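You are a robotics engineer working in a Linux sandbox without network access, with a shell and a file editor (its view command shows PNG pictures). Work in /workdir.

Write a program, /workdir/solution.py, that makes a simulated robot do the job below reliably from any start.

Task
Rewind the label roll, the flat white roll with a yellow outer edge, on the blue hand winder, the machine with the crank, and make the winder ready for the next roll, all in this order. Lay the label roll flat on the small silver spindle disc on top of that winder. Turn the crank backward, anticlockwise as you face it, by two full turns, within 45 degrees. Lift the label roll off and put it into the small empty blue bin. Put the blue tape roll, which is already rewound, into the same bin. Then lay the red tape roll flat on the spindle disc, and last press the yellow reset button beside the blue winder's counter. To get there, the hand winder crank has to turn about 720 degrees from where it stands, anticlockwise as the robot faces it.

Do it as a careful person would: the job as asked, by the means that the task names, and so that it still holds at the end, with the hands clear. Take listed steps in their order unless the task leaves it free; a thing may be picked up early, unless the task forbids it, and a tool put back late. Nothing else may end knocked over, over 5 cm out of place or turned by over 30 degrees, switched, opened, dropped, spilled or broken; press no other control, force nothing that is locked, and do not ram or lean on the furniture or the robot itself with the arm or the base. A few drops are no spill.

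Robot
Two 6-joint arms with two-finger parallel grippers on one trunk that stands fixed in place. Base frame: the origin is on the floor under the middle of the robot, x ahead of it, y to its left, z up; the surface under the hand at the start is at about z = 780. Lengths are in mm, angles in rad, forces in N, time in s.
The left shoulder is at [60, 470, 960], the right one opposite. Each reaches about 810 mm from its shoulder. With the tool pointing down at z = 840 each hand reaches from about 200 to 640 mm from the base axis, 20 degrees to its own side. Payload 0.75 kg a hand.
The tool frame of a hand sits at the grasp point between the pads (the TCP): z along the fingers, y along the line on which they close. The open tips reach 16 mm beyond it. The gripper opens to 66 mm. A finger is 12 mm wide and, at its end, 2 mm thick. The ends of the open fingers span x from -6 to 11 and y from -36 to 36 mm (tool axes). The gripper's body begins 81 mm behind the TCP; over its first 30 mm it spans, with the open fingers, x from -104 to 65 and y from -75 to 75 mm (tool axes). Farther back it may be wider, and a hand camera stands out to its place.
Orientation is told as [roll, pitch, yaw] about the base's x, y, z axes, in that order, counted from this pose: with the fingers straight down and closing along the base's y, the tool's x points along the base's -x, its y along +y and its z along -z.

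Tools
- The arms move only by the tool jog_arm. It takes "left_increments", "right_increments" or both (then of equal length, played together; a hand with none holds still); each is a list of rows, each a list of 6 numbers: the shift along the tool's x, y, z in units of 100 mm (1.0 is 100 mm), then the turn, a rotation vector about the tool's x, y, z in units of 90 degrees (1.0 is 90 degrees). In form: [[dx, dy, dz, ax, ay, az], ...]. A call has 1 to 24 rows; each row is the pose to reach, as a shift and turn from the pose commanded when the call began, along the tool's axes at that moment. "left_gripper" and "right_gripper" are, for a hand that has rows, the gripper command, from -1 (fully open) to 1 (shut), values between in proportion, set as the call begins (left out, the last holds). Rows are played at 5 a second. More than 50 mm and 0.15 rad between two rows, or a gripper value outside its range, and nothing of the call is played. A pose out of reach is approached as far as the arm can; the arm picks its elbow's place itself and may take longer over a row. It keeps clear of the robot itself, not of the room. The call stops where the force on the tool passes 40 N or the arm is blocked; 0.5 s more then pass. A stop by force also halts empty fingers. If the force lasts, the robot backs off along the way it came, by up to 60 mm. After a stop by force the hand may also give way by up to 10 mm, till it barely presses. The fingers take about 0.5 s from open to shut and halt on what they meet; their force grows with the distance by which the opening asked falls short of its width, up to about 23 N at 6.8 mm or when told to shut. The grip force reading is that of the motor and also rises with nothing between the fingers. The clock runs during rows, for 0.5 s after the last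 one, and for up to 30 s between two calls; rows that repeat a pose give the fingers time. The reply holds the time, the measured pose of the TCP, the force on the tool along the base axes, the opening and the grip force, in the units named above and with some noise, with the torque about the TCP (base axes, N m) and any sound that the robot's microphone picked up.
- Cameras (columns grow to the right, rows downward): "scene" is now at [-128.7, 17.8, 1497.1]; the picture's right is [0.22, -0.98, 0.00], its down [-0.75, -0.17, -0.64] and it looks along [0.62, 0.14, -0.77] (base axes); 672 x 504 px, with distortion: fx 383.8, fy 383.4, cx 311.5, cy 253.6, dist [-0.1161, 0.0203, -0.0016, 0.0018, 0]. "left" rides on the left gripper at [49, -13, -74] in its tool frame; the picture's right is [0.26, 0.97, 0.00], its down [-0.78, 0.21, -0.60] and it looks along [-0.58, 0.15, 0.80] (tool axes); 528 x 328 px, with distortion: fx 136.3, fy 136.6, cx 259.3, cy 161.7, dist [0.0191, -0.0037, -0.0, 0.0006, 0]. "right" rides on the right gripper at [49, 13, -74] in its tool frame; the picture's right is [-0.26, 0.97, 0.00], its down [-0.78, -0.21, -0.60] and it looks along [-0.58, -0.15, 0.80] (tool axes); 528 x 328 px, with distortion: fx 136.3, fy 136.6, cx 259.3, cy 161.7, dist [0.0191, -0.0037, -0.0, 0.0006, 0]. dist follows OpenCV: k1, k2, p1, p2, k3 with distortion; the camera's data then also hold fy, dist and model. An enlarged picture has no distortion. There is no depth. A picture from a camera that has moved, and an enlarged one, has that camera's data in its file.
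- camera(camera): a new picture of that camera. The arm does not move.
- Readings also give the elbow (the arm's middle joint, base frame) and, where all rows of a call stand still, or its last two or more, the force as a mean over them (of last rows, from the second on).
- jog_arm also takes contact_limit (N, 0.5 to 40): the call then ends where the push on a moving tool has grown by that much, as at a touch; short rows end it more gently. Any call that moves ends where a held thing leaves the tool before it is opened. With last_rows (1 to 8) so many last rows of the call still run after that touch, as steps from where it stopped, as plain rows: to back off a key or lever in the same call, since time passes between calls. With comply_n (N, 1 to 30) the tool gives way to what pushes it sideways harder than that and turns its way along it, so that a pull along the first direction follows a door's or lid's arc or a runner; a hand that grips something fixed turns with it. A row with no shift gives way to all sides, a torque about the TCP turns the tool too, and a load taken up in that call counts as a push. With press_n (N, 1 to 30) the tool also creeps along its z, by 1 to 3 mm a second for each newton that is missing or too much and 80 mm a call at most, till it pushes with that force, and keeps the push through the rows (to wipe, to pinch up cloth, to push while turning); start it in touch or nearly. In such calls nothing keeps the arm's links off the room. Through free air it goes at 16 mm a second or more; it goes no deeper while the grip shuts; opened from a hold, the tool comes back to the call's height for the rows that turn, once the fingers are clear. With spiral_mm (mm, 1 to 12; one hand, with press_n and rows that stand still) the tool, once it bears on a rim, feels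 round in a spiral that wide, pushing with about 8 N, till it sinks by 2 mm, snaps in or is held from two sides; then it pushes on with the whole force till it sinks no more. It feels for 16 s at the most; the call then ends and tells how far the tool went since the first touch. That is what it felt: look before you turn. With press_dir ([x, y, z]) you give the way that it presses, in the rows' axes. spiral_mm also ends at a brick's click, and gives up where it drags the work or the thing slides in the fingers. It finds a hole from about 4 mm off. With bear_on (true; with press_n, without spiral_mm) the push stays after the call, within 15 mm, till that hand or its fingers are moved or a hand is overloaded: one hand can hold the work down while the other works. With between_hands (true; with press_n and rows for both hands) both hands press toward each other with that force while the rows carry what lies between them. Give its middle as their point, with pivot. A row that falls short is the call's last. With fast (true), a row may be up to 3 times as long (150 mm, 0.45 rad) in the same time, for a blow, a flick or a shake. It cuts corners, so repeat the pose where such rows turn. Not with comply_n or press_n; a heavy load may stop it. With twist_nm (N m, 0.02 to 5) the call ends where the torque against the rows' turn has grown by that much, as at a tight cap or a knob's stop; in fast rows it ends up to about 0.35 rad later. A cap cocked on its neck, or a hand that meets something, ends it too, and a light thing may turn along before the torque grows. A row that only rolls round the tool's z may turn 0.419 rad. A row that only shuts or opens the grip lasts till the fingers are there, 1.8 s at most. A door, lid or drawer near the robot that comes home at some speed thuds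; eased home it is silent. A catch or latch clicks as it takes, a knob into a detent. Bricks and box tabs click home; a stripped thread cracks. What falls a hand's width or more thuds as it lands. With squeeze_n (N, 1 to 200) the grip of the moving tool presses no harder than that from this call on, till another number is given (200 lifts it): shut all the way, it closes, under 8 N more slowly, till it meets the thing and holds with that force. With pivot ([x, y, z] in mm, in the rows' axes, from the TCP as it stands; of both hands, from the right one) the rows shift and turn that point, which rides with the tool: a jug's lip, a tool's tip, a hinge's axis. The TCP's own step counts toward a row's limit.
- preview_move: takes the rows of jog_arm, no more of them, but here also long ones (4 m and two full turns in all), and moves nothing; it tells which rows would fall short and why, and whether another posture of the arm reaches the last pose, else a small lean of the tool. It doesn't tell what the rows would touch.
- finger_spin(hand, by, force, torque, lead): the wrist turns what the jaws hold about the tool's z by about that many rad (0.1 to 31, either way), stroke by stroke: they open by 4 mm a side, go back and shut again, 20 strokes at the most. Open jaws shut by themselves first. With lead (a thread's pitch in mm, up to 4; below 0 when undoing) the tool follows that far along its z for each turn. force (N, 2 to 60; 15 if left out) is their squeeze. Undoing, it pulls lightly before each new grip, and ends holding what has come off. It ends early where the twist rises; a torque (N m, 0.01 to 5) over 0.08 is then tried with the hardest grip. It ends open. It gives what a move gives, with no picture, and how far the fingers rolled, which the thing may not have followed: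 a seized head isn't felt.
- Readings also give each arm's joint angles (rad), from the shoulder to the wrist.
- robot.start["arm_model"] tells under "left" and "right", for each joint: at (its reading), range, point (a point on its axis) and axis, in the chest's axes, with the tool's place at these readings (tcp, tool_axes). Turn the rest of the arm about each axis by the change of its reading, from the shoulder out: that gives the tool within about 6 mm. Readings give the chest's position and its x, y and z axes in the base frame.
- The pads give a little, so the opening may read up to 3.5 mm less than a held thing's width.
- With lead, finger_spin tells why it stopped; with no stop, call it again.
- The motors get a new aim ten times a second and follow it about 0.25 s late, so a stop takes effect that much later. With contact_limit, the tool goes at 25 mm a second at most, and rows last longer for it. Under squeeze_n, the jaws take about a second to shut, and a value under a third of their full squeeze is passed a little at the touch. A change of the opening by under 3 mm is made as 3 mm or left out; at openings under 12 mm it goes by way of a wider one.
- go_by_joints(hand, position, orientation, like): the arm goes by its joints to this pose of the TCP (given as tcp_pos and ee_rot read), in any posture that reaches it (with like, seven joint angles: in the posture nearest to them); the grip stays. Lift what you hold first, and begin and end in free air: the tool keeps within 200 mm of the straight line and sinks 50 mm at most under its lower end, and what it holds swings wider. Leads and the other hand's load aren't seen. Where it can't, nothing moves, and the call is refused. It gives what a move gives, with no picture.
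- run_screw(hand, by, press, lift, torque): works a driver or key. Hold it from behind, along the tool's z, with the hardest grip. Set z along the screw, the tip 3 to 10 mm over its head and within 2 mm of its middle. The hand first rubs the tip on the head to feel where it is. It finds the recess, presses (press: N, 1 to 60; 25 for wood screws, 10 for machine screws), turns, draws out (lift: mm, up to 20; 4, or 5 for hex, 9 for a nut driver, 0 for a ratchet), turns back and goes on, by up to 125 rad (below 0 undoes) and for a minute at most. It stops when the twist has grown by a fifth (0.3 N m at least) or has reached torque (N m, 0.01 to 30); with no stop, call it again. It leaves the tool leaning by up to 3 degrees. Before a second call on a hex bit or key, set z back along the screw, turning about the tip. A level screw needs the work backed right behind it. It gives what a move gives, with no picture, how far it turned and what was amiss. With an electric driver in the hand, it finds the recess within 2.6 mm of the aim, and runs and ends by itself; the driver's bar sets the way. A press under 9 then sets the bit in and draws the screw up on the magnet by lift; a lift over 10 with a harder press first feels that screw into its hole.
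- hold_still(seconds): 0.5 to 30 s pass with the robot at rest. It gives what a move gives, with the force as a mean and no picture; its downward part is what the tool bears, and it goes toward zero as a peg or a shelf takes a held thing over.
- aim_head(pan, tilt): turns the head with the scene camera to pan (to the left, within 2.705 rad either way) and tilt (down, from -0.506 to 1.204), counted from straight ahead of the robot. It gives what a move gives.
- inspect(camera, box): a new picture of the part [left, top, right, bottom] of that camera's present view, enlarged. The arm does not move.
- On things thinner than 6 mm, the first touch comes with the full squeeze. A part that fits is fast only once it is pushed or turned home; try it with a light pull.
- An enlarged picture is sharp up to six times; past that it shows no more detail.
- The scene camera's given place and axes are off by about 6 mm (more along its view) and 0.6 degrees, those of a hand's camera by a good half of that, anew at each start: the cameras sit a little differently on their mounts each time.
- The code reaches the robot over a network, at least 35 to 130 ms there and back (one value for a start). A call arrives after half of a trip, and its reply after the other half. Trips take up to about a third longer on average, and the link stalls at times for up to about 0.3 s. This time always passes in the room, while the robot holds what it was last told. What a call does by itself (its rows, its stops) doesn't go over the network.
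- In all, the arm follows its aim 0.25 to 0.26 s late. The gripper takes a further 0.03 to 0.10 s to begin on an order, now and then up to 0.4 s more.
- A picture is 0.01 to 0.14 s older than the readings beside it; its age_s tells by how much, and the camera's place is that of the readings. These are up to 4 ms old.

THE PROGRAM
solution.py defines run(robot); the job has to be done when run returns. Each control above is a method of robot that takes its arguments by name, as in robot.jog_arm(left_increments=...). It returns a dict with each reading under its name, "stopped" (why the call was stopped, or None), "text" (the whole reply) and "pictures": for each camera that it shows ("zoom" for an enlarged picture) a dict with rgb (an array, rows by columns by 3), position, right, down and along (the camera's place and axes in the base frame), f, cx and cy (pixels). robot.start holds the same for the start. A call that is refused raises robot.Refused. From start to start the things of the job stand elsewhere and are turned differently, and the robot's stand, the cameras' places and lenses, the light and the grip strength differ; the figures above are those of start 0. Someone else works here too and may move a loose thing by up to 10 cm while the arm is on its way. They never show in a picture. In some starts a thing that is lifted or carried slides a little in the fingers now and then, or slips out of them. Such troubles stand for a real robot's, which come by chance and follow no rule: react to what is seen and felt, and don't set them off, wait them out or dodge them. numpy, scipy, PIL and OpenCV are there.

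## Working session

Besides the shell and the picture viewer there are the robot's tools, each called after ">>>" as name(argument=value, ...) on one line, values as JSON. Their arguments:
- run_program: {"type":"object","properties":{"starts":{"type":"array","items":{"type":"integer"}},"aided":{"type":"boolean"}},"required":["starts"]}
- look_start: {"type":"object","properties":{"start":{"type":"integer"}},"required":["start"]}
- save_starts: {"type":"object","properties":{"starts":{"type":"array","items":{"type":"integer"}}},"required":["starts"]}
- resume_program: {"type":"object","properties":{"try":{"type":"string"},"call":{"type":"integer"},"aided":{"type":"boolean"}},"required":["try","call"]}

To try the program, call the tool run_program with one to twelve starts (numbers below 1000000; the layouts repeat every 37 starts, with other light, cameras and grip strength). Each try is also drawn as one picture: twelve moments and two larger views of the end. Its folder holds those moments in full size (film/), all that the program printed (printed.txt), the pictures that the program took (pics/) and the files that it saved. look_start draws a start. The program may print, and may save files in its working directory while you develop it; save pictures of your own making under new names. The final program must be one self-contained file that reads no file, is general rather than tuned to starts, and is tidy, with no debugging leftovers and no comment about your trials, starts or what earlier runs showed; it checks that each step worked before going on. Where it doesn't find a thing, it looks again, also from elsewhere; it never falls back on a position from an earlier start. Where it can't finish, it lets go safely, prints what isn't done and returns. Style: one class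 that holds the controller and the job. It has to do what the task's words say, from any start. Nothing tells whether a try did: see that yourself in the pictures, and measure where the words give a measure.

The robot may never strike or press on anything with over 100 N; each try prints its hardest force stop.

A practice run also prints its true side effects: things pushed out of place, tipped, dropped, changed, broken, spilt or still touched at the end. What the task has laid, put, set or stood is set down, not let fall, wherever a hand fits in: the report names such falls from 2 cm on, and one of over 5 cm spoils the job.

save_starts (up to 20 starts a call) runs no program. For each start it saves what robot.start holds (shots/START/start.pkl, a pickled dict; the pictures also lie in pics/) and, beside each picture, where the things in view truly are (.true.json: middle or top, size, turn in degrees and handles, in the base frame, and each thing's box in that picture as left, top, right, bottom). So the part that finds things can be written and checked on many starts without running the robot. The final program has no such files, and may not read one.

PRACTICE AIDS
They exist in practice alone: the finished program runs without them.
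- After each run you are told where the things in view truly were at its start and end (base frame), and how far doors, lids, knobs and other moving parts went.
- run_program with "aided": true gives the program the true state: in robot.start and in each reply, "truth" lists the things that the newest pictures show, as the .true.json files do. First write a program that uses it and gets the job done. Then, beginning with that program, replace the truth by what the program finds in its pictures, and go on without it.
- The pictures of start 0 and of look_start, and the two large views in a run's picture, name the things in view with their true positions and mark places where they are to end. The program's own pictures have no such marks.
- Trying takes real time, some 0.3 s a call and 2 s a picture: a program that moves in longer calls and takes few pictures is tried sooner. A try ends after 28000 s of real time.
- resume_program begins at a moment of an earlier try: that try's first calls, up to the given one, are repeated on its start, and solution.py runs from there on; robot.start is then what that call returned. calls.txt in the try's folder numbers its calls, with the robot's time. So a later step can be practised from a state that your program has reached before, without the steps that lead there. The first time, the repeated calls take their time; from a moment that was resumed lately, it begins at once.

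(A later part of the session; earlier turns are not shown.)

```bash
cd /workdir && wc -l job.py && sed -n 1,420p job.py
```

```text
1489 job.py
"""Rewind the label roll on the hand winder and make the winder ready for the next roll.

Things are found by fitting 3D edge and colour models to the scene camera's pictures. The same
models, seen by a hand's camera, tell where that hand truly is. Lengths are in mm, angles in rad.
"""
from collections import namedtuple
from functools import partial

import cv2
import numpy as np
from scipy.spatial.transform import Rotation

Pose = namedtuple("Pose", "p R")
Solid = namedtuple("Solid", "p R half bore")  # a box, or with a bore a tube along its z
Model = namedtuple("Model", "edges probes")  # rows of (point, tangent) and of (point, colour)
Roll = namedtuple("Roll", "radius core hole height colour depth")  # depth: of the fingertips
Load = namedtuple("Load", "hand name grip")  # grip: the tool's pose in the roll's frame

X, Y, Z = np.eye(3)
ORIGIN = Pose(np.zeros(3), np.eye(3))
DEG = np.pi / 180
TABLE = 780.0
STEP = 2.5  # between the points of a model's edge
EDGE_DOUBT = 2.5  # in pixels; large, since the points of one edge err together
BLUE, BLUISH, RED, YELLOW, BROWN, PALE, DARK = range(7)

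# The arms.
HANDS = ("left", "right")
FINGERS_DOWN = np.diag([-1.0, 1.0, -1.0])
UPPER_ARM, FOREARM, WRIST, ELBOW_OFFSET = 305.9, 300.0, 199.7, 0.1974
REACH, FULL_STRETCH = 597.0, 603.5  # of the wrist, from the shoulder
SAG = np.array([0.0, -21.8, -7.3, 0.0, -2.0, 0.0]) / 1000  # aim less reading, at each joint
FRICTION = np.array([3.2, 18.8, 8.0, 3.4, 5.0, 3.0]) / 1000  # half of each joint's dead band
FULL_GAP = 66.0
TIP = np.array([8.4, 0.0, 16.3])  # the fingertips' lowest corner when the tool tilts forward
NOSE = np.array([-6.0, 0.0, 17.0])  # and their foremost corner
# Rows of z, least and greatest x, least and greatest y; y counts outward from the pad.
FINGER = np.array([(-81, -22, 16, 10, 28), (-48, -23, 28, 5, 31), (-22, -14, 17, 2, 17),
                   (0, -6.5, 12, 0, 8), (16.3, -1.5, 8.4, 0, 2)])
FINGER_EDGES = (((16.6, 16.9, -22), (8.4, 1.5, 16.3)),
                ((8.4, 0, 16.3), (-1.2, 0, 16.3), (-20, 4.5, -40)))
HAND_BOXES = (((-38, 20), np.arange(-75, 76, 15), (-81, -111)),  # finger rail
              ((32, 44, 54, 65), (-24, -8, 8, 24), (-72, -92)),  # hand camera
              ((-55, -70, -88, -106), (-22, 0, 22), (-81, -125)),  # camera bracket
              ((-28, 28), (-30, 30), (-130, -155, -180, -205, -230)))  # wrist

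ROLLS = {"label roll": Roll(47.6, 30.0, 27.0, 26.0, YELLOW, 17.0),
         "blue tape roll": Roll(39.6, 25.0, 21.8, 19.0, BLUISH, 13.5),
         "red tape roll": Roll(39.6, 25.0, 21.8, 19.0, RED, 13.5)}
END_PLACES = {"label roll": "bin", "blue tape roll": "bin", "red tape roll": "disc"}

# Doubts about a pose, as shifts along and turns about x, y and z.
LYING = np.array([4, 4, 1.5, 2 * DEG, 2 * DEG, 0])  # the first guess at a flat roll
FAR = np.array([7, 7, 4, 2.5 * DEG, 2.5 * DEG, 2.5 * DEG])  # a hand that has come a long way
NEAR = np.array([4, 4, 3, 1.5 * DEG, 1.5 * DEG, 1.5 * DEG])  # a hand that has just looked
PRIOR = 0.006  # what it takes off a fit's score to be out by the doubt

# The winder, counted from the table under the crank's hub; x leads into the machine.
HUB = np.array([0.0, 0.0, 85.0])
CRANK_RADIUS, HANDLE_RADIUS, HANDLE_END, HANDLE_ROOT = 55.0, 9.2, -95.0, -30.0
ARM_PLACE, ARM_RADIUS = -23.5, 6.3
DISC, DISC_RADIUS, PIN_HEIGHT = np.array([111.0, 0.0, 164.0]), 35.0, 28.0
BUTTON, BUTTON_RADIUS, BUTTON_TRAVEL = np.array([-19.0, -225.0, 80.0]), 11.5, 6.0
BARE_PANEL = ((0,), (-80, -50, 45), (30, 70, 110))
HOUSING = ((1, 216), (-260, 80), (0, 150))
BENCH = ((-300, 330), (-700, 250))
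KEEP_OUT = (((85, 200), (-215, -145), (360, 430)),  # pulley
            ((175, 197), (-211, -189), (150, 430)),  # its post
            ((195, 340), (-500, -280), (0, 100)),  # wire spools
            ((-65, 340), (240, 800), (0, 280)),  # the machine to the left
            ((-25, 340), (-1200, -730), (0, 260)),  # the machine to the right
            ((0, 140), (-740, -630), (0, 45)))  # its tray

# The bin, counted from the table under its middle; x leads to its low front.
BIN_FLOOR, BIN_HEIGHT = 5.0, 70.0

# Planning.
GRIPS = [(hand, tilt * DEG, side) for hand in HANDS for tilt in (2, 12, 22, 30, 38, 46) for side in (1, -1)]
YAWS = np.arange(0, 360, 10) * DEG
HOVER = 50.0  # above a grip, from where the hand looks and goes straight down
DESCENTS = {"disc": (HOVER, PIN_HEIGHT + 10, 10), "bin": (85, 74, 28), "bench": (HOVER, 35, 18)}
RELAY_COST, TOO_COSTLY = 6.0, 200.0
LOOKOUTS = (("right", -170, -430), ("left", -190, -130), ("left", -130, 150))  # from the winder
CRANK_TILT, CRANK_GRIP, CRANK_GAP, CRANK_BACK = 27 * DEG, -76.0, 46.0, 35.0


class Retry(Exception):
    """A step went wrong and can be tried again after a new look."""


# ---------------------------------------------------------------------------------- geometry

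def unit(v):
    return v / np.maximum(np.linalg.norm(v, axis=-1, keepdims=True), 1e-9)


def turn(vector):
    return Rotation.from_rotvec(vector).as_matrix()


def turn_of(R):
    return Rotation.from_matrix(R).as_rotvec()


def about(axis, angle):
    return turn(np.multiply.outer(angle, axis))


def align(a, b):
    """The least turn that takes the direction a to b."""
    return turn(unit(np.cross(a, b)) * np.arccos(np.clip(a @ b, -1, 1)))


def tool_axes(yaw, tilt):
    """Fingers closing level, and tilted forward from straight down in the direction yaw."""
    return about(Z, yaw) @ about(Y, -tilt) @ FINGERS_DOWN


def to_base(frame, points):
    return points @ frame.R.T + frame.p


def to_local(frame, points):
    return (points - frame.p) @ frame.R


def compose(a, b):
    """The pose b, given in the frame a (or in many), in a's own outer frame."""
    return Pose(a.p + a.R @ b.p, a.R @ b.R)


def inverse(a):
    return Pose(-a.p @ a.R, a.R.T)


def raised(pose, height):
    return Pose(pose.p + height * Z, pose.R)


def lean_of(pose):
    return np.arccos(min(abs(pose.R[2, 2]), 1.0))


def spread(poses, points):
    """The points as they lie in each of many poses."""
    return points @ np.swapaxes(poses.R, -1, -2) + poses.p[..., None, :]


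def excess(value, limit, scale):
    return (np.maximum(value - limit, 0) / scale) ** 2


def grid(*axes):
    return np.stack(np.meshgrid(*axes, indexing="ij"), -1).reshape(-1, len(axes)).astype(float)


def box(frame, xs, ys, zs):
    low, high = np.sort([xs, ys, zs], axis=1).T
    return Solid(to_base(frame, (low + high) / 2), frame.R, (high - low) / 2, None)


def tube(a, b, radius, bore=0.0):
    half = np.array([radius, radius, np.linalg.norm(b - a) / 2])
    return Solid((a + b) / 2, align(Z, unit(b - a)), half, bore)


def clearance(points, solids, cap=40.0):
    """The signed distance from each point to the nearest solid, up to cap."""
    flat = points.reshape(-1, 3)
    nearest = np.full(len(flat), cap)
    low, high = flat.min(0, initial=np.inf), flat.max(0, initial=-np.inf)
    for solid in solids:
        extent = np.abs(solid.R) @ solid.half + cap
        if (solid.p - extent > high).any() or (solid.p + extent < low).any():
            continue
        near = np.flatnonzero((np.abs(flat - solid.p) < extent).all(1))
        q = np.abs(to_local(solid, flat[near]))
        if solid.bore is None:
            q = q - solid.half
        else:
            r = np.hypot(q[:, 0], q[:, 1])
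            radial = np.maximum(r - solid.half[0], solid.bore - r) if solid.bore else r - solid.half[0]
            q = np.stack([radial, q[:, 2] - solid.half[2]], 1)
        distance = np.linalg.norm(np.maximum(q, 0), axis=1) + np.minimum(q.max(1), 0)
        nearest[near] = np.minimum(nearest[near], distance)
    return nearest.reshape(points.shape[:-1])


# ------------------------------------------------------------------------------------ models

def circle(centre, radius, count=None, axis=Z):
    count = count or round(2 * np.pi * radius / STEP)
    a = (np.arange(count) + 0.5) * 2 * np.pi / count
    R = align(Z, axis)
    out, along = np.c_[np.cos(a), np.sin(a), 0 * a], np.c_[-np.sin(a), np.cos(a), 0 * a]
    return np.hstack([centre + radius * out @ R.T, along @ R.T])


def polyline(corners):
    corners, rows = np.array(corners, float), []
    for a, b in zip(corners, corners[1:]):
        count = max(1, round(np.linalg.norm(b - a) / STEP))
        points = a + np.outer((np.arange(count) + 0.5) / count, b - a)
        rows.append(np.hstack([points, np.tile(unit(b - a), (count, 1))]))
    return np.vstack(rows)


def panel(x, ys, zs):
    return polyline([(x, ys[i], zs[j]) for i, j in ((0, 0), (1, 0), (1, 1), (0, 1), (0, 0))])


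def flanks(a, b, radius_a, radius_b, eye):
    """The two outlines of a cylinder or cone from a to b, as seen from eye."""
    axis = unit(b - a)
    view = eye - a - axis * ((eye - a) @ axis)
    cos = min(radius_a / max(np.linalg.norm(view), 1e-6), 0.9)
    outs = [cos * unit(view) + s * np.sqrt(1 - cos ** 2) * unit(np.cross(axis, view)) for s in (1, -1)]
    return np.vstack([polyline([a + radius_a * out, b + radius_b * out]) for out in outs])


def painted(points, colour):
    return np.c_[points[:, :3], np.full(len(points), colour)]


def roll_solid(roll, pose):
    return Solid(pose.p, pose.R, np.array([roll.radius, roll.radius, roll.height / 2]), roll.hole)


def roll_model(roll, eye):
    top = Z * roll.height / 2 * (1 if eye[2] >= 0 else -1)
    edges = [circle(top, roll.radius), circle(top, roll.core), circle(top, roll.hole),
             circle(-top, roll.radius), circle(-top, roll.hole),
             flanks(-top, top, roll.radius, roll.radius, eye)]
    face = PALE if roll.colour == YELLOW else roll.colour
    outer, inner = circle(0.2 * top, roll.radius, 48), circle(0.4 * top, roll.hole, 36)
    toward = unit(eye * [1, 1, 0])
    probes = [painted(outer[outer[:, :3] @ toward > 0.5 * roll.radius], roll.colour),
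              painted(inner[inner[:, :3] @ toward < -0.3 * roll.hole], BROWN),
              painted(circle(top, (roll.radius + roll.core) / 2, 14), face)]
    return Model(np.vstack(edges), np.vstack(probes))


def bin_solids(pose):
    solids = [box(pose, (-100, -96), (-69, 69), (0, BIN_HEIGHT))]
    for s in (1, -1):
        solids += [box(pose, (-100, 76), (64 * s, 69 * s), (0, 62)),
                   box(pose, (76, 99), (64 * s, 69 * s), (20, 47)),
                   box(pose, (-100, 68), (61 * s, 73 * s), (64, BIN_HEIGHT))]
    front = Pose(to_base(pose, np.array([77.0, 0, BIN_FLOOR])), pose.R @ about(Y, 0.48))
    return solids + [box(front, (0, 4), (-69, 69), (0, 41))]


def bin_model():
    edges = [polyline([(x, -y, z), (x, y, z)]) for x, y, z in (
        (-100, 73, 70), (-96, 61, 70), (100, 70, 40), (95, 64, 40), (-96, 64, 5), (77, 64, 5))]
    probes = [grid([-98], np.arange(-50, 51, 20), [25, 50]), grid([88], np.arange(-50, 51, 20), [22])]
    for s in (1, -1):
        lines = ([(-100, 73, 70), (68, 73, 70), (68, 61, 70), (-96, 61, 70)],
                 [(68, 68, 66), (100, 68, 40), (79, 69, 0), (-100, 69, 0), (-100, 69, 64)],
                 [(95, 64, 40), (77, 64, 5), (-96, 64, 5), (-96, 64, 62)])
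        edges += [polyline(np.array(line) * [1, s, 1]) for line in lines]
        probes.append(grid(np.arange(-80, 61, 20), [66 * s], [25, 48]))
    return Model(np.vstack(edges), painted(np.vstack(probes), BLUE))


def handle_place(angle):
    """The crank handle's axis; the angle counts anticlockwise from the top."""
    return HUB + CRANK_RADIUS * np.array([0, np.sin(angle), np.cos(angle)])


def crank_tubes(angle):
    handle = handle_place(angle)
    return ((handle + HANDLE_END * X, handle + HANDLE_ROOT * X, HANDLE_RADIUS),
            (HUB + ARM_PLACE * X, handle + ARM_PLACE * X, ARM_RADIUS))


def crank_model(angle, eye):
    tubes = crank_tubes(angle)
    edges = [circle(tubes[0][0], HANDLE_RADIUS, axis=X)] + [flanks(a, b, r, r, eye) for a, b, r in tubes]
    return Model(np.vstack(edges), painted(circle(tubes[0][0], HANDLE_RADIUS / 2, 8, X), DARK))


def winder_model(eye):
    (front, back), (right, left), (_, top) = HOUSING
    edges = [panel(0, (-250, 70), (10, 140)), panel(0, (-200, 20), (124, 136)),
             panel(-4, (-194, -106), (66, 102)), circle(HUB - 14 * X, 13.5, axis=X),
             circle(BUTTON, BUTTON_RADIUS, axis=X), circle(BUTTON + 11 * X, 14.5, axis=X),
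             flanks(BUTTON, BUTTON + 11 * X, BUTTON_RADIUS, BUTTON_RADIUS, eye),
             polyline([(front, left, 0), (front, left, top), (back, left, top), (back, right, top),
                       (front, right, top), (front, right, 0)]),
             polyline([(front, left, top), (front, right, top)]),
             circle(DISC, DISC_RADIUS), circle(DISC - 12 * Z, DISC_RADIUS),
             flanks(DISC, DISC + PIN_HEIGHT * Z, 5.8, 3.0, eye), circle(np.array([107.0, -170, top + 3]), 70)]
    probes = [painted(grid([-4], np.arange(-180, -119, 12), [74, 95]), RED),
              painted(circle(BUTTON, 5, 8, X), YELLOW), painted(circle(DISC, 20, 8), PALE),
              painted(grid(*BARE_PANEL), PALE)]
    return Model(np.vstack(edges), np.vstack(probes))


def placed(model, pose):
    edges, probes = model
    return Model(np.hstack([to_base(pose, edges[:, :3]), edges[:, 3:] @ pose.R.T]),
                 np.c_[to_base(pose, probes[:, :3]), probes[:, 3]])


def joined(*models):
    return Model(*(np.vstack(parts) for parts in zip(*models)))


def finger_points(gap):
    """Points along the edges of each of the two fingers."""
    zs = np.linspace(FINGER[0, 0], FINGER[-1, 0], 11)
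    sections = np.stack([np.interp(zs, FINGER[:, 0], column) for column in FINGER.T], 1)
    points = np.vstack([sections[:, [i, j, 0]] for i in (1, 2) for j in (3, 4)])
    return np.stack([(points + Y * gap / 2) * [1, s, 1] for s in (1, -1)])


def finger_model(gap):
    edges = np.vstack([polyline(np.array(line) + Y * gap / 2) for line in FINGER_EDGES])
    return Model(np.vstack([edges, edges * [1, -1, 1, 1, -1, 1]]), np.zeros((0, 4)))


def hand_points(gap):
    return np.vstack([*finger_points(gap), *(grid(*axes) for axes in HAND_BOXES)])


def wall_grip(roll, tilt, side):
    """The tool's pose in a roll's frame, with one finger in the hole and one outside."""
    R = tool_axes(0.0, tilt)
    return Pose(np.array([0, side * ((roll.radius + roll.hole) / 2 - 1),
                          roll.height / 2 - roll.depth - (R @ TIP)[2]]), R)


def open_gap(roll):
    return roll.radius - roll.hole + 18


# ------------------------------------------------------------------------------------ the job

class WinderJob:
    """The controller of both arms, their sight and planning, and the steps of the job."""

    def __init__(self, robot):
        self.robot = robot
        self.reply = robot.start
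        self.random = np.random.default_rng(0)
        chest = np.array(robot.start["chest position"])
        self.shoulder = {h: chest + robot.start["arm_model"][h]["point"][1] for h in HANDS}
        self.aim = {h: self.reading(h) for h in HANDS}  # the commanded pose
        self.trim = {h: np.zeros(6) for h in HANDS}  # learnt part of the joints' sag
        self.shift = {h: np.zeros(3) for h in HANDS}  # true place less the read one
        self.twist = {h: np.eye(3) for h in HANDS}  # true axes in the read ones
        self.usual_shift = np.zeros(3)  # the part of it that is common to all postures
        self.mount = dict.fromkeys((*HANDS, "scene"), ORIGIN)  # error of a camera's place
        self.white = np.ones(3)  # the colour in which the scene camera shows the winder's panel
        self.load = None
        self.pan = self.overview = self.winder = self.bin = None
        self.surveyed = None  # the reply after which the bench was last surveyed
        self.crank = 0.0  # anticlockwise from the top, with its full turns
        self.crank_goal = None
        self.rolls = {}
        self.litter = []

    # -------------------------------------------------------------------------------- motion

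    def reading(self, hand):
        R = Rotation.from_euler("xyz", self.reply[hand + "_ee_rot"]).as_matrix() @ FINGERS_DOWN
        return Pose(np.array(self.reply[hand + "_tcp_pos"], float), R)

    def pose(self, hand):
        """Where the tool truly is, as far as its camera has shown."""
        p, R = self.reading(hand)
        return Pose(p + self.shift[hand], R @ self.twist[hand])

    def as_read(self, hand, pose):
        return Pose(pose.p - self.shift[hand], pose.R @ self.twist[hand].T)

    def gap(self, hand):
        return self.reply[hand + "_opening"]

    def joints(self, hand, pose):
        """The joint angles, elbow up, of one pose or many, and the wrist's reach."""
        w = pose.p - WRIST * pose.R[..., 2] - self.shoulder[hand]
        reach = np.linalg.norm(w, axis=-1)
        d = np.clip(reach, 100, FULL_STRETCH)
        waist = np.arctan2(w[..., 1], w[..., 0])
        lift = np.arccos((UPPER_ARM ** 2 + d ** 2 - FOREARM ** 2) / (2 * UPPER_ARM * d))
        shoulder = np.arccos(w[..., 2] / reach) - lift - ELBOW_OFFSET
        bend = np.arccos((d ** 2 - UPPER_ARM ** 2 - FOREARM ** 2) / (2 * UPPER_ARM * FOREARM))
        elbow = bend + ELBOW_OFFSET
        M = np.swapaxes(about(Z, waist) @ about(Y, shoulder + elbow), -1, -2) @ pose.R
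        wrist = [np.arctan2(M[..., 1, 2], M[..., 0, 2]), np.arccos(np.clip(M[..., 2, 2], -1, 1)),
                 np.arctan2(M[..., 2, 1], -M[..., 2, 0])]
        return np.stack([waist, shoulder, elbow, *wrist], -1), reach

    def forward(self, hand, q):
        q = np.moveaxis(q, -1, 0)
        upper = about(Z, q[0]) @ about(Y, q[1] + ELBOW_OFFSET)
        fore = about(Z, q[0]) @ about(Y, q[1] + q[2])
        R = fore @ about(Z, q[3]) @ about(Y, q[4]) @ about(Z, q[5])
        p = UPPER_ARM * upper[..., 2] + FOREARM * fore[..., 2] + WRIST * R[..., 2]
        return Pose(self.shoulder[hand] + p, R)

    def joints_now(self, hand):
        return self.joints(hand, self.reading(hand))[0]

    def joints_for(self, hand, pose):
        return self.joints(hand, self.as_read(hand, pose))[0]

    def row_counts(self, hand, path, step):
        """How many rows each leg of a joint path needs at step mm a row."""
        p, R = self.forward(hand, path)
        turns = np.linalg.norm(turn_of(np.swapaxes(R[:-1], 1, 2) @ R[1:]), axis=1)
        turns = np.maximum(turns, np.abs(np.diff(path, axis=0)).max(1) / 1.3)
        return np.maximum(np.linalg.norm(np.diff(p, axis=0), axis=1) / step,
                          turns / min(0.11, step / 130))

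    def jog(self, hand, rows, **options):
        self.reply = self.robot.jog_arm(**{hand + "_increments": np.asarray(rows).tolist()}, **options)
        if self.reply["stopped"]:
```

```bash
cd /workdir && sed -n 420,900p job.py
```

```text
        if self.reply["stopped"]:
            self.aim[hand], self.trim[hand] = self.reading(hand), np.zeros(6)
            raise Retry(self.reply["stopped"])

    def follow(self, hand, path, step, free=True):
        """Runs a joint path, aiming each joint ahead by its sag and its friction."""
        now = self.joints_now(hand)
        path = np.vstack([now, path])
        along = np.r_[0, np.cumsum(self.row_counts(hand, path, step) + 1e-6)]
        marks = np.linspace(0, along[-1], int(np.ceil(along[-1])) + 1)
        path = np.stack([np.interp(marks, along, column) for column in path.T], 1)
        aims = [self.joints(hand, self.aim[hand])[0]]
        bias = SAG + self.trim[hand]
        slack = np.clip((aims[0] - now - bias) / FRICTION, -1, 1)
        for before, q in zip(path, path[1:]):
            slack = np.clip(slack + (q - before) / 0.001, -1, 1)
            aim = q + bias + FRICTION * slack
            count = int(np.ceil(self.row_counts(hand, np.array([aims[-1], aim]), 42)[0] / 1.1 + 1e-6))
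            aims += list(np.linspace(aims[-1], aim, count + 1)[1:])
        for first in range(1, len(aims), 24):
            p, R = self.forward(hand, np.array(aims[first:first + 24]))
            start = self.aim[hand]
            self.jog(hand, np.hstack([to_local(start, p) / 100, turn_of(start.R.T @ R) / (np.pi / 2)]))
            self.aim[hand] = Pose(p[-1], R[-1])
        if free:
            error = (path[-1] - self.joints_now(hand)) * (np.abs(slack) == 1)
            self.trim[hand] = np.clip(self.trim[hand] + 0.5 * error, -0.04, 0.04)

    def line(self, hand, start, end):
        """The joint path of a straight move between two true poses."""
        t = np.linspace(0, 1, 9)[1:, None]
        poses = Pose(start.p + t * (end.p - start.p), start.R @ turn(t * turn_of(start.R.T @ end.R)))
        return self.joints_for(hand, poses)

    def reach_for(self, hand, pose):
        return self.joints(hand, self.as_read(hand, pose))[1]

    def move(self, hand, goal, step=15.0, within=None, free=True):
        """Moves straight to a true pose; with a tolerance, corrects till it is there."""
        if within and self.reach_for(hand, goal) > FULL_STRETCH:
            raise Retry(f"the {hand} arm is too short for this way")
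        for _ in range(4):
            self.follow(hand, self.line(hand, self.pose(hand), goal), step, free)
            error = np.linalg.norm(self.pose(hand).p - goal.p)
            if within is None or error < within:
                return
        if error > 7:
            raise Retry(f"the {hand} hand does not get where it should")

    def move_by(self, hand, offset, **options):
        p, R = self.pose(hand)
        self.move(hand, Pose(p + offset, R), **options)

    def set_gap(self, hand, gap):
        command = float(np.clip(1 - 2 * gap / FULL_GAP, -1, 1))
        self.jog(hand, np.zeros((1, 6)), **{hand + "_gripper": command})

    def within_reach(self, hand, pose):
        """The pose, drawn back toward the shoulder as far as the arm's length demands."""
        back = unit((self.shoulder[hand] - pose.p) * [1, 1, 0])
        p = pose.p + np.arange(0, 300, 5)[:, None] * back
        return Pose(p[np.argmax(self.reach_for(hand, Pose(p, pose.R)) < REACH)], pose.R)

    def travel(self, hand, goal):
        """Goes up, across and down to a pose, as low as leaves the hand and its load clear."""
        start, solids, outline, best = self.pose(hand), self.solids(), self.outline(hand), None
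        for height in np.arange(TABLE + 60, TABLE + 341, 20):
            for draw_back in (0, 60, 140):
                ends = []
                for end in (start, goal):
                    back = unit((self.shoulder[hand] - end.p) * [1, 1, 0])
                    far = np.linalg.norm((end.p - self.shoulder[hand])[:2]) > 380
                    p = end.p + Z * max(0, height - end.p[2]) + back * draw_back * far
                    ends.append(self.within_reach(hand, Pose(p, end.R)))
                legs = [self.line(hand, start, ends[0]),
                        np.linspace(*(self.joints_for(hand, end) for end in ends), 30)[1:],
                        self.line(hand, ends[1], goal)]
                path = np.vstack([self.joints_now(hand), *legs])
                p, R = self.forward(hand, path)
                poses = Pose(p + self.shift[hand], R @ self.twist[hand])
                points = spread(poses, outline)
                room = np.minimum(clearance(points, solids, 45), points[..., 2] - TABLE).min(1)
                off_ends = np.minimum(room[0] + 0.3 * np.linalg.norm(p - p[0], axis=1),
                                      room[-1] + 0.3 * np.linalg.norm(p - p[-1], axis=1))
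                short = np.maximum(np.minimum(35, off_ends) - room, 0).max()
                cost = short ** 2 + np.linalg.norm(np.diff(p, axis=0), axis=1).sum() / 20
                if best is None or cost < best[0]:
                    best = cost, path[1:]
        self.follow(hand, best[1], 32)

    def holds(self, hand):
        return self.load is not None and self.load.hand == hand

    def outline(self, hand):
        """Points of a hand and its load, in the tool's frame."""
        points = hand_points(self.gap(hand))
        if not self.holds(hand):
            return points
        roll = ROLLS[self.load.name]
        rims = np.vstack([circle(-Z * roll.height / 2, r, 24)[:, :3] for r in (roll.radius, roll.hole)])
        return np.vstack([points, to_local(self.load.grip, rims)])

    def park(self, hand):
        """Takes a hand out of the scene camera's way; a held roll stays level and over the bench."""
        side = np.sign(self.shoulder[hand][1])
        if self.holds(hand):
            place = Pose(self.shoulder[hand] + [370, -50 * side, -90], about(Z, -0.1 * side))
            self.travel(hand, compose(place, self.load.grip))
            return
        goal = Pose(self.shoulder[hand] + [260, 30 * side, 40], tool_axes(0.1 * side, 15 * DEG))
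        if np.linalg.norm(self.pose(hand).p - goal.p) > 60:
            self.travel(hand, goal)
            self.restate_aim(hand, self.as_read(hand, goal))

    def restate_aim(self, hand, pose):
        """A move by the joints, after which the commanded pose is known exactly."""
        angles = Rotation.from_matrix(pose.R @ FINGERS_DOWN).as_euler("xyz")
        try:
            self.reply = self.robot.go_by_joints(hand=hand, position=pose.p.tolist(),
                                                 orientation=angles.tolist(),
                                                 like=self.reply[hand + "_joint angles"])
        except self.robot.Refused:
            return
        self.aim[hand] = self.reading(hand) if self.reply["stopped"] else pose
        self.trim[hand] = np.zeros(6)

    # ------------------------------------------------------------------------------ pictures

    def picture(self, camera, region=None):
        """A picture with its edge and colour maps; a hand's is placed where the hand truly is."""
        if region is None:
            reply = self.robot.camera(camera=camera)
        else:
            reply = self.robot.inspect(camera=camera, box=[int(round(v)) for v in region])
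        shot = dict(reply["pictures"]["zoom" if region is not None else camera])
        frame = Pose(np.array(shot["position"], float),
                     np.stack([shot["right"], shot["down"], shot["along"]], 1))
        shot["mask"] = np.ones(shot["rgb"].shape[:2], np.float32)
        shot["frame"], white = compose(frame, self.mount["scene"]), self.white
        if camera in HANDS:
            read, true = self.reading(camera), self.pose(camera)
            shot["frame"] = compose(compose(true, self.mount[camera]), compose(inverse(read), frame))
            for finger in finger_points(self.gap(camera)):
                self.blank(shot, to_base(true, finger))
            white = np.median(shot["rgb"][shot["mask"] == 0], 0) + 10  # the fingers are grey
        self.add_maps(shot, white)
        return shot

    @staticmethod
    def add_maps(shot, white):
        rgb = (shot["rgb"] * (white.mean() / white / 255)).astype(np.float32)
        shot["tone"] = cv2.GaussianBlur(np.sqrt(rgb), (0, 0), 0.8)
        gx, gy = (cv2.Sobel(shot["tone"], cv2.CV_32F, i, 1 - i) / 8 for i in (1, 0))
        power = (gx * gx + gy * gy).sum(2)
        floor = 0.010 ** 2 + 5 * np.median(power)
        shot["edges"] = np.dstack([(gx * gx - gy * gy).sum(2), (2 * gx * gy).sum(2)]) / (
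            power + floor)[..., None]
        r, g, b = np.moveaxis(cv2.GaussianBlur(rgb, (0, 0), 0.8) + 0.02, 2, 0)
        high, low = np.maximum(np.maximum(r, g), b), np.minimum(np.minimum(r, g), b)
        blue, red = (b - np.maximum(r, g)) / b, (r - np.maximum(g, b)) / r
        ramps = {BLUE: (blue, 0.3, 0.55), BLUISH: (blue, -0.02, 0.25), RED: (red, 0.02, 0.3),
                 YELLOW: ((np.minimum(r, g) - b) / high, 0.25, 0.55),
                 BROWN: (np.minimum((r - b) / (r + b), g / r - 0.5), -0.08, 0.08),
                 PALE: (np.minimum(low / high, high + 0.4), 0.65, 0.85),
                 DARK: (np.minimum(low / high, 1.05 - high), 0.5, 0.75)}
        rivals = (BLUISH, RED)  # glare pales both, so each also counts against the other
        shot["colours"] = {colour: np.clip((v - a) / (z - a), -0.7 * (colour in rivals), 1)
                           for colour, (v, a, z) in ramps.items()}

    @staticmethod
    def project(shot, points):
        q = to_local(shot["frame"], points)
        depth = np.maximum(q[..., 2], 1.0)
        x, y = np.clip(q[..., 0] / depth, -9, 9), np.clip(q[..., 1] / depth, -9, 9)
        if "dist" in shot:
            k1, k2, p1, p2, k3 = shot["dist"]
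            r2 = np.minimum(x * x + y * y, 2 * (shot["cx"] / shot["f"]) ** 2)
            k = 1 + r2 * (k1 + r2 * (k2 + r2 * k3))
            x, y = (x * k + 2 * p1 * x * y + p2 * (r2 + 2 * x * x),
                    y * k + 2 * p2 * x * y + p1 * (r2 + 2 * y * y))
        return np.stack([shot["f"] * x + shot["cx"], shot.get("fy", shot["f"]) * y + shot["cy"]], -1)

    @staticmethod
    def sample(image, pixels):
        """The image's values at a 2D array of pixels, and zero outside it."""
        return cv2.remap(image, pixels.astype(np.float32), None, cv2.INTER_LINEAR)

    def blank(self, shot, points):
        """Marks what lies behind a convex body as not to be used."""
        pixels = np.clip(self.project(shot, points), -2000, 2000).astype(np.int32)
        hull = cv2.convexHull(pixels)
        cv2.fillConvexPoly(shot["mask"], hull, 0)
        cv2.polylines(shot["mask"], [hull], True, 0, 7)

    def zoom(self, points):
        """An enlarged scene picture that holds all these points."""
        height, width = self.overview["rgb"].shape[:2]
        pixels = self.project(self.overview, points)
        low, high = pixels.min(0) - 6, pixels.max(0) + 6
        size = np.array([width, height]) * np.clip(((high - low) / [width, height]).max(), 1 / 5, 1)
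        corner = np.clip((low + high - size) / 2, 0, [width, height] - size)
        return self.picture("scene", np.r_[corner, corner + size])

    @staticmethod
    def hidden(shot, points, solids):
        """Which points lie behind one of the solids."""
        eye, steps = shot["frame"].p, np.arange(2, 260, 2.5)
        rays = points[:, None] + unit(eye - points)[:, None] * steps[:, None]
        before_eye = steps < np.linalg.norm(eye - points, axis=1)[:, None]
        return ((clearance(rays, solids, 1.0) < -0.9) & before_eye).any(1)

    def visible(self, shot, model, solids):
        """The part of a model that shows in a picture, its edge points spaced evenly there."""
        def shown(rows):
            if len(rows):
                rows = rows[self.sample(shot["mask"], self.project(shot, rows[:, :3])[None])[0] > 0.9]
            return rows[~self.hidden(shot, rows[:, :3], solids)]

        edges = shown(model.edges)
        ends = [self.project(shot, edges[:, :3] + along * edges[:, 3:]) for along in (0, STEP)]
        lengths = np.linalg.norm(ends[1] - ends[0], axis=1)
        marks = np.floor(np.cumsum(lengths) / max(2.5, lengths.sum() / 280))
        return Model(edges[np.diff(marks, prepend=0) > 0], shown(model.probes))

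    def match(self, shot, model, pivot, moves, blur=0.0):
        """How well edges and colours fit, for each of the model's shifts and turns about pivot."""
        edges = shot["edges"] * shot["mask"][..., None]
        if blur:
            edges = cv2.GaussianBlur(edges, (0, 0), blur) * np.sqrt(1 + (blur / 1.5) ** 2)
        scores = []
        for part in np.array_split(moves, 1 + len(moves) // 1500):
            Rt, centre = np.swapaxes(turn(part[:, 3:]), 1, 2), pivot + part[:, None, :3]
            points = (model.edges[:, :3] - pivot) @ Rt + centre
            pixels = self.project(shot, points)
            t = self.project(shot, points + model.edges[:, 3:] @ Rt) - pixels
            a, b = np.moveaxis(self.sample(edges, pixels), -1, 0)
            tx, ty = t[..., 0], t[..., 1]
            agree = (a * (ty * ty - tx * tx) - b * 2 * tx * ty) / (tx * tx + ty * ty + 1e-9)
            colour, wanted = np.ones(len(part)), np.unique(model.probes[:, 3]).astype(int)
            for k in wanted:
                probes = (model.probes[model.probes[:, 3] == k, :3] - pivot) @ Rt + centre
                share = self.sample(shot["colours"][k], self.project(shot, probes)).mean(1)
                colour *= (0.03 + 0.97 * np.maximum(share, 0)) ** (1 / len(wanted))
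            scores.append(np.c_[agree.mean(1), colour])
        return np.vstack(scores)

    def search(self, shot, model, pivot, moves, jitter, weight=np.zeros((6, 6))):
        """Breeds the best of the tried moves, ever finer; weight holds the moves near zero."""
        distance = np.median(np.linalg.norm(model.edges[:, :3] - shot["frame"].p, axis=1))
        for scale in (1.0, 0.7, 0.45, 0.3, 0.15):
            blur = min(0.5 * scale * jitter[:3].max() * shot["f"] / distance, 5.0)
            score = self.match(shot, model, pivot, moves, blur) @ [1, 0.6]
            best = moves[np.argsort(PRIOR * ((moves @ weight) * moves).sum(1) - score)[:60]]
            young = np.repeat(best, 16, 0)
            moves = np.vstack([best, young + self.random.normal(size=young.shape) * jitter * scale * 0.7])
        return best[0]

    def slopes(self, shot, edges, pivot):
        """Each edge point's pixel and normal, and how far a shift or turn moves it along that."""
        points = edges[:, :3]
        pixels = self.project(shot, points)
        normal = unit(self.project(shot, points + edges[:, 3:]) - pixels)[:, ::-1] * [1, -1]
        pulls = np.stack([((self.project(shot, points + 0.1 * axis) - pixels) * normal).sum(1) / 0.1
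                          for axis in (X, Y, Z)], 1)
        return pixels, normal, np.hstack([pulls, np.cross(points - pivot, pulls)])

    def refine(self, shot, model, pivot, move, weight):
        """Draws the model onto the nearest edges; gives the move."""
        def slopes_now():
            R = turn(move[3:])
            edges = placed(model, Pose(pivot + move[:3] - R @ pivot, R)).edges
            return self.slopes(shot, edges, pivot + move[:3])

        index = np.arange(len(model.edges))
        for width in (4.0, 3.0, 2.0, 2.0):
            pixels, normal, _ = slopes_now()
            offsets = np.arange(-width - 1, width + 1.1, 0.5)
            tones = self.sample(shot["tone"], pixels[:, None] + offsets[:, None] * normal[:, None])
            slope = np.linalg.norm(tones[:, 2:] - tones[:, :-2], axis=2)
            before, here, after = slope[:, :-2], slope[:, 1:-1], slope[:, 2:]
            merit = ((here >= before) & (here > after) & (here > 0.015)) * np.sqrt(here) * np.exp(
                -0.5 * (offsets[2:-2] / width) ** 2)
            k = merit.argmax(1)
            a, b, c = before[index, k], here[index, k], after[index, k]
            found = offsets[k + 2] + 0.25 * (a - c) / np.minimum(a - 2 * b + c, -1e-9)
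            target = pixels + found[:, None] * normal
            for _ in range(3):
                pixels, _, J = slopes_now()
                errors = ((pixels - target) * normal).sum(1)
                trust = (merit.max(1) > 0) / (1 + (errors / (width / 2.5)) ** 2) ** 2 / EDGE_DOUBT ** 2
                move = move - np.linalg.solve(J.T @ (J * trust[:, None]) + weight,
                                              J.T @ (trust * errors) + weight @ move)
        return move

    def locate(self, shot, build, pose, doubt, others=(), wide=True):
        """Fits one thing near a pose; gives its pose and how well its edges and colours fit.

        build(pose, eye) gives the thing's model, in the base frame, and its solids.
        """
        doubt = np.maximum(doubt, 1e-4)
        weight, eye, move = np.diag(doubt ** -2.0), shot["frame"].p, np.zeros(6)
        for stage in ("search", "refine", "judge")[0 if wide else 1:]:
            now = Pose(pose.p + move[:3], turn(move[3:]) @ pose.R)
            model, solids = build(now, eye)
            model = self.visible(shot, model, [*solids, *others])
            if len(model.edges) < 20:
                return now, np.zeros(2)
            if stage == "judge":
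                return now, self.match(shot, model, now.p, np.zeros((1, 6)))[0]
            back = turn(-move[3:])
            model = placed(model, Pose(pose.p - back @ now.p, back))
            if stage == "search":
                moves = self.random.normal(size=(2500, 6)) * doubt
                move = self.search(shot, model, pose.p, moves, doubt / 2, weight)
            else:
                move = self.refine(shot, model, pose.p, move, weight)

    # ------------------------------------------------------------------------------ the room

    @staticmethod
    def roll_builder(name):
        roll = ROLLS[name]
        return lambda pose, eye: (placed(roll_model(roll, to_local(pose, eye)), pose),
                                  [roll_solid(roll, pose)])

    @staticmethod
    def build_bin(pose, eye):
        return placed(bin_model(), pose), bin_solids(pose)

    def build_winder(self, pose, eye, crank=None):
        """The winder; with the crank's angle, the crank is a part of its model."""
        model = winder_model(to_local(pose, eye))
        if crank is not None:
            model = joined(model, crank_model(crank, to_local(pose, eye)))
        return placed(model, pose), self.winder_solids(pose, crank)

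    def winder_solids(self, pose, crank=None):
        tubes = ((DISC - 12 * Z, DISC, DISC_RADIUS), (DISC, DISC + PIN_HEIGHT * Z, 3.5),
                 (BUTTON, BUTTON * [0, 1, 1], BUTTON_RADIUS), (HUB - 14 * X, HUB, 13.5),
                 *crank_tubes(self.crank if crank is None else crank))
        return [box(pose, *HOUSING)] + [tube(to_base(pose, a), to_base(pose, b), r) for a, b, r in tubes]

    def solids(self, but=None):
        """All that the hands must keep clear of, the table aside."""
        solids = [box(ORIGIN, (-300, 170), (-700, 700), (600, 835))]  # own deck
        if self.winder:
            solids += self.winder_solids(self.winder) + [box(self.winder, *b) for b in KEEP_OUT]
        if self.bin:
            solids += bin_solids(self.bin)
        solids += [roll_solid(ROLLS[name], pose) for name, pose in self.rolls.items() if name != but]
        return solids + self.litter

    def sweep(self, shot, model, places, yaws=(0.0,), count=3, apart=45.0):
        """The best few distinct poses for an upright model among these places."""
        rows = grid(np.arange(len(places)), yaws)
        moves = np.c_[places[rows[:, 0].astype(int)], np.outer(rows[:, 1], Z)]
        distance = np.linalg.norm(places.mean(0) - shot["frame"].p)
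        model = Model(model.edges[::1 + len(model.edges) // 150], model.probes)
        score = self.match(shot, model, np.zeros(3), moves, 3.0 * shot["f"] / distance) @ [1, 1]
        poses = []
        for _ in range(count):
            best = moves[score.argmax()]
            poses.append(Pose(best[:3], turn(best[3:])))
            near = np.linalg.norm(moves[:, :3] - best[:3], axis=1) < apart
            score[near & (np.cos(moves[:, 5] - best[5]) > 0.5)] = -9
        return poses

    def find_winder(self):
        shot = self.overview
        model = winder_model(shot["frame"].p - [600, 300, TABLE])
        places = grid(np.arange(400, 800, 8), np.arange(-100, 600, 8), [TABLE])
        guesses = self.sweep(shot, model, places, np.arange(-24, 25, 8) * DEG, 2)
        doubt = np.array([8, 8, 0, 0, 0, 4 * DEG])
        pose, score = max((self.locate(shot, self.build_winder, guess, doubt) for guess in guesses),
                          key=lambda fit: fit[1].sum())
        close = self.zoom(to_base(pose, grid((-100, 220), (-260, 80), (0, 200))))
        doubt = np.array([8, 8, 8, DEG, DEG, DEG])
        for scale in (1.0, 0.7, 0.4):
            pose, score = max((self.locate(close, self.build_winder, pose, scale * doubt) for _ in range(2)),
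                              key=lambda fit: fit[1][0])
        if score[0] < 0.4 or score[1] < 0.4:
            return None
        pixels = self.project(close, to_base(pose, grid(*BARE_PANEL)))
        self.white = np.median(self.sample(close["rgb"], pixels[None])[0], 0) + 10
        return self.level_scene_camera(close["frame"], pose)

    def level_scene_camera(self, frame, seen):
        """Corrects the scene camera so that the winder stands upright on the table; gives its pose."""
        R = align(seen.R[:, 2], Z)
        error = Pose(frame.p - R @ frame.p, R)
        error = raised(error, TABLE - to_base(error, seen.p)[2])
        self.mount["scene"] = compose(self.mount["scene"], compose(inverse(frame), compose(error, frame)))
        self.face(self.pan)
        return compose(error, seen)

    def find_bin(self, shot):
        places = to_base(self.winder, grid(*(np.arange(a, b, 10) for a, b in BENCH), [0]))
        blue = cv2.GaussianBlur(shot["colours"][BLUE], (0, 0), shot["f"] / 25)
        blue = self.sample(blue, self.project(shot, places + 35 * Z)[None])[0]
        model = bin_model()
        guesses = self.sweep(shot, Model(model.edges[model.edges[:, 2] > 38], model.probes),
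                             places[np.argsort(-blue)[:500]], np.arange(0, 360, 8) * DEG, 3)
        doubt = np.array([7, 7, 0, 0, 0, 4 * DEG])
        fits = [self.locate(shot, self.build_bin, guess, doubt) for guess in guesses]
        first = max(fits, key=lambda fit: fit[1].prod())[0]
        fits += [self.locate(shot, self.build_bin, compose(first, Pose(x * X, about(Z, np.pi))), doubt)
                 for x in (-30, 0, 30)]
        pose, score = max(fits, key=lambda fit: fit[1] @ [1, 0.3])
        return pose if score[0] > 0.35 and score[1] > 0.4 else None

    def in_bin(self, p):
        x, y, z = np.moveaxis(to_local(self.bin, p), -1, 0)
        return (-96 < x) & (x < 90) & (np.abs(y) < 62) & (z < BIN_HEIGHT)

    def resting_places(self, roll):
        """Where the middle of a roll may be when it lies flat: bench, bin, winder and disc."""
        bench = to_base(self.winder, grid(*(np.arange(a, b, 6) for a, b in BENCH), [0]))
        bench = bench[clearance(bench + 10 * Z, [box(self.winder, *HOUSING)]) > 30]
        bench[self.in_bin(bench), 2] += BIN_FLOOR
        top = grid(*(np.arange(a, b, 6) for a, b in HOUSING[:2]), [HOUSING[2][1] + 1])
        top = top[np.linalg.norm((top - DISC)[:, :2], axis=1) > DISC_RADIUS + roll.radius]
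        disc = DISC + grid(*[np.arange(-15, 16, 5)] * 2, [0])
        places = np.vstack([bench, to_base(self.winder, np.vstack([top, disc]))]) + Z * roll.height / 2
        taken = [roll_solid(ROLLS[name], pose)._replace(bore=0.0) for name, pose in self.rolls.items()]
        return places[clearance(places, taken + [box(self.winder, *b) for b in KEEP_OUT]) > 10]

    def find_roll(self, shot, name, places, doubt, guesses=(), count=4):
        """The best pose of a roll near one of these places or guesses, and how well it fits."""
        build = self.roll_builder(name)
        middle = Pose(places.mean(0), np.eye(3))
        model, solids = build(middle, shot["frame"].p)
        model = Model(*(rows[~self.hidden(shot, rows[:, :3], solids)] for rows in model))
        model = placed(model, inverse(middle))
        guesses = [*guesses, *self.sweep(shot, model, places, count=count)]
        fits = [self.locate(shot, build, guess, doubt, self.screens()) for guess in guesses]
        pose, score = max(fits, key=lambda fit: fit[1].prod())
        return pose, score[0] * (score[1] > 0.3)

    def screens(self):
        """What a roll can be hidden behind."""
        return self.winder_solids(self.winder) + bin_solids(self.bin)

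    def hidden_share(self, name, pose):
        """How much of a roll at this pose the scene camera cannot see."""
        rim = to_base(pose, circle(np.zeros(3), ROLLS[name].radius, 24)[:, :3])
        return self.hidden(self.overview, rim, self.screens()).mean()

    def find_litter(self, shot):
        """Small loose things on the bench, seen by their thin dark lines."""
        xs, ys = np.arange(BENCH[0][0] - 10, -10, 2.0), np.arange(*BENCH[1], 2.0)
        places = to_base(self.winder, grid(xs, ys, [4]))
        tone = shot["tone"][..., 1:].mean(2)
        lines = cv2.morphologyEx(tone, cv2.MORPH_BLACKHAT, np.ones((7, 7), np.uint8))
        lines = self.sample(lines, self.project(shot, places).reshape(len(xs), len(ys), 2))
        for straight in ((1, 60), (60, 1)):  # the bench's edge and seam
            wide = cv2.dilate(lines, np.ones((3, 3), np.uint8))
            lines = lines * (cv2.morphologyEx(wide, cv2.MORPH_OPEN, np.ones(straight, np.uint8)) < 0.025)
        marked = np.flatnonzero(lines > 0.035)
        solids = [s._replace(half=s.half + 8, bore=None) for s in self.solids()]
        marked = marked[~self.hidden(shot, places[marked], solids)]
        image = np.zeros(lines.shape, np.uint8)
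        image.flat[marked] = 1
        image = cv2.dilate(image, np.ones((5, 5), np.uint8))
        _, _, stats, middles = cv2.connectedComponentsWithStats(image)
        middles = middles[(stats[:, 2:4].min(1) > 12) & (stats[:, 2:4].max(1) < 45)]
        feet = to_base(self.winder, np.c_[xs[0] + 2 * middles[:, 1], ys[0] + 2 * middles[:, 0],
                                          np.zeros(len(middles))])
        return [tube(foot, foot + 9 * Z, 26) for foot in feet]

    def face(self, pan):
        self.reply = self.robot.aim_head(pan=pan, tilt=0.8)
        self.overview = self.picture("scene")

    def first_found(self, find):
        """Looks from one place after another till find(picture) gives something."""
        for pan in (self.pan - 0.5, self.pan + 0.5):
            self.face(pan)
            found = find(self.overview)
            self.face(self.pan)
            if found:
                return found
```

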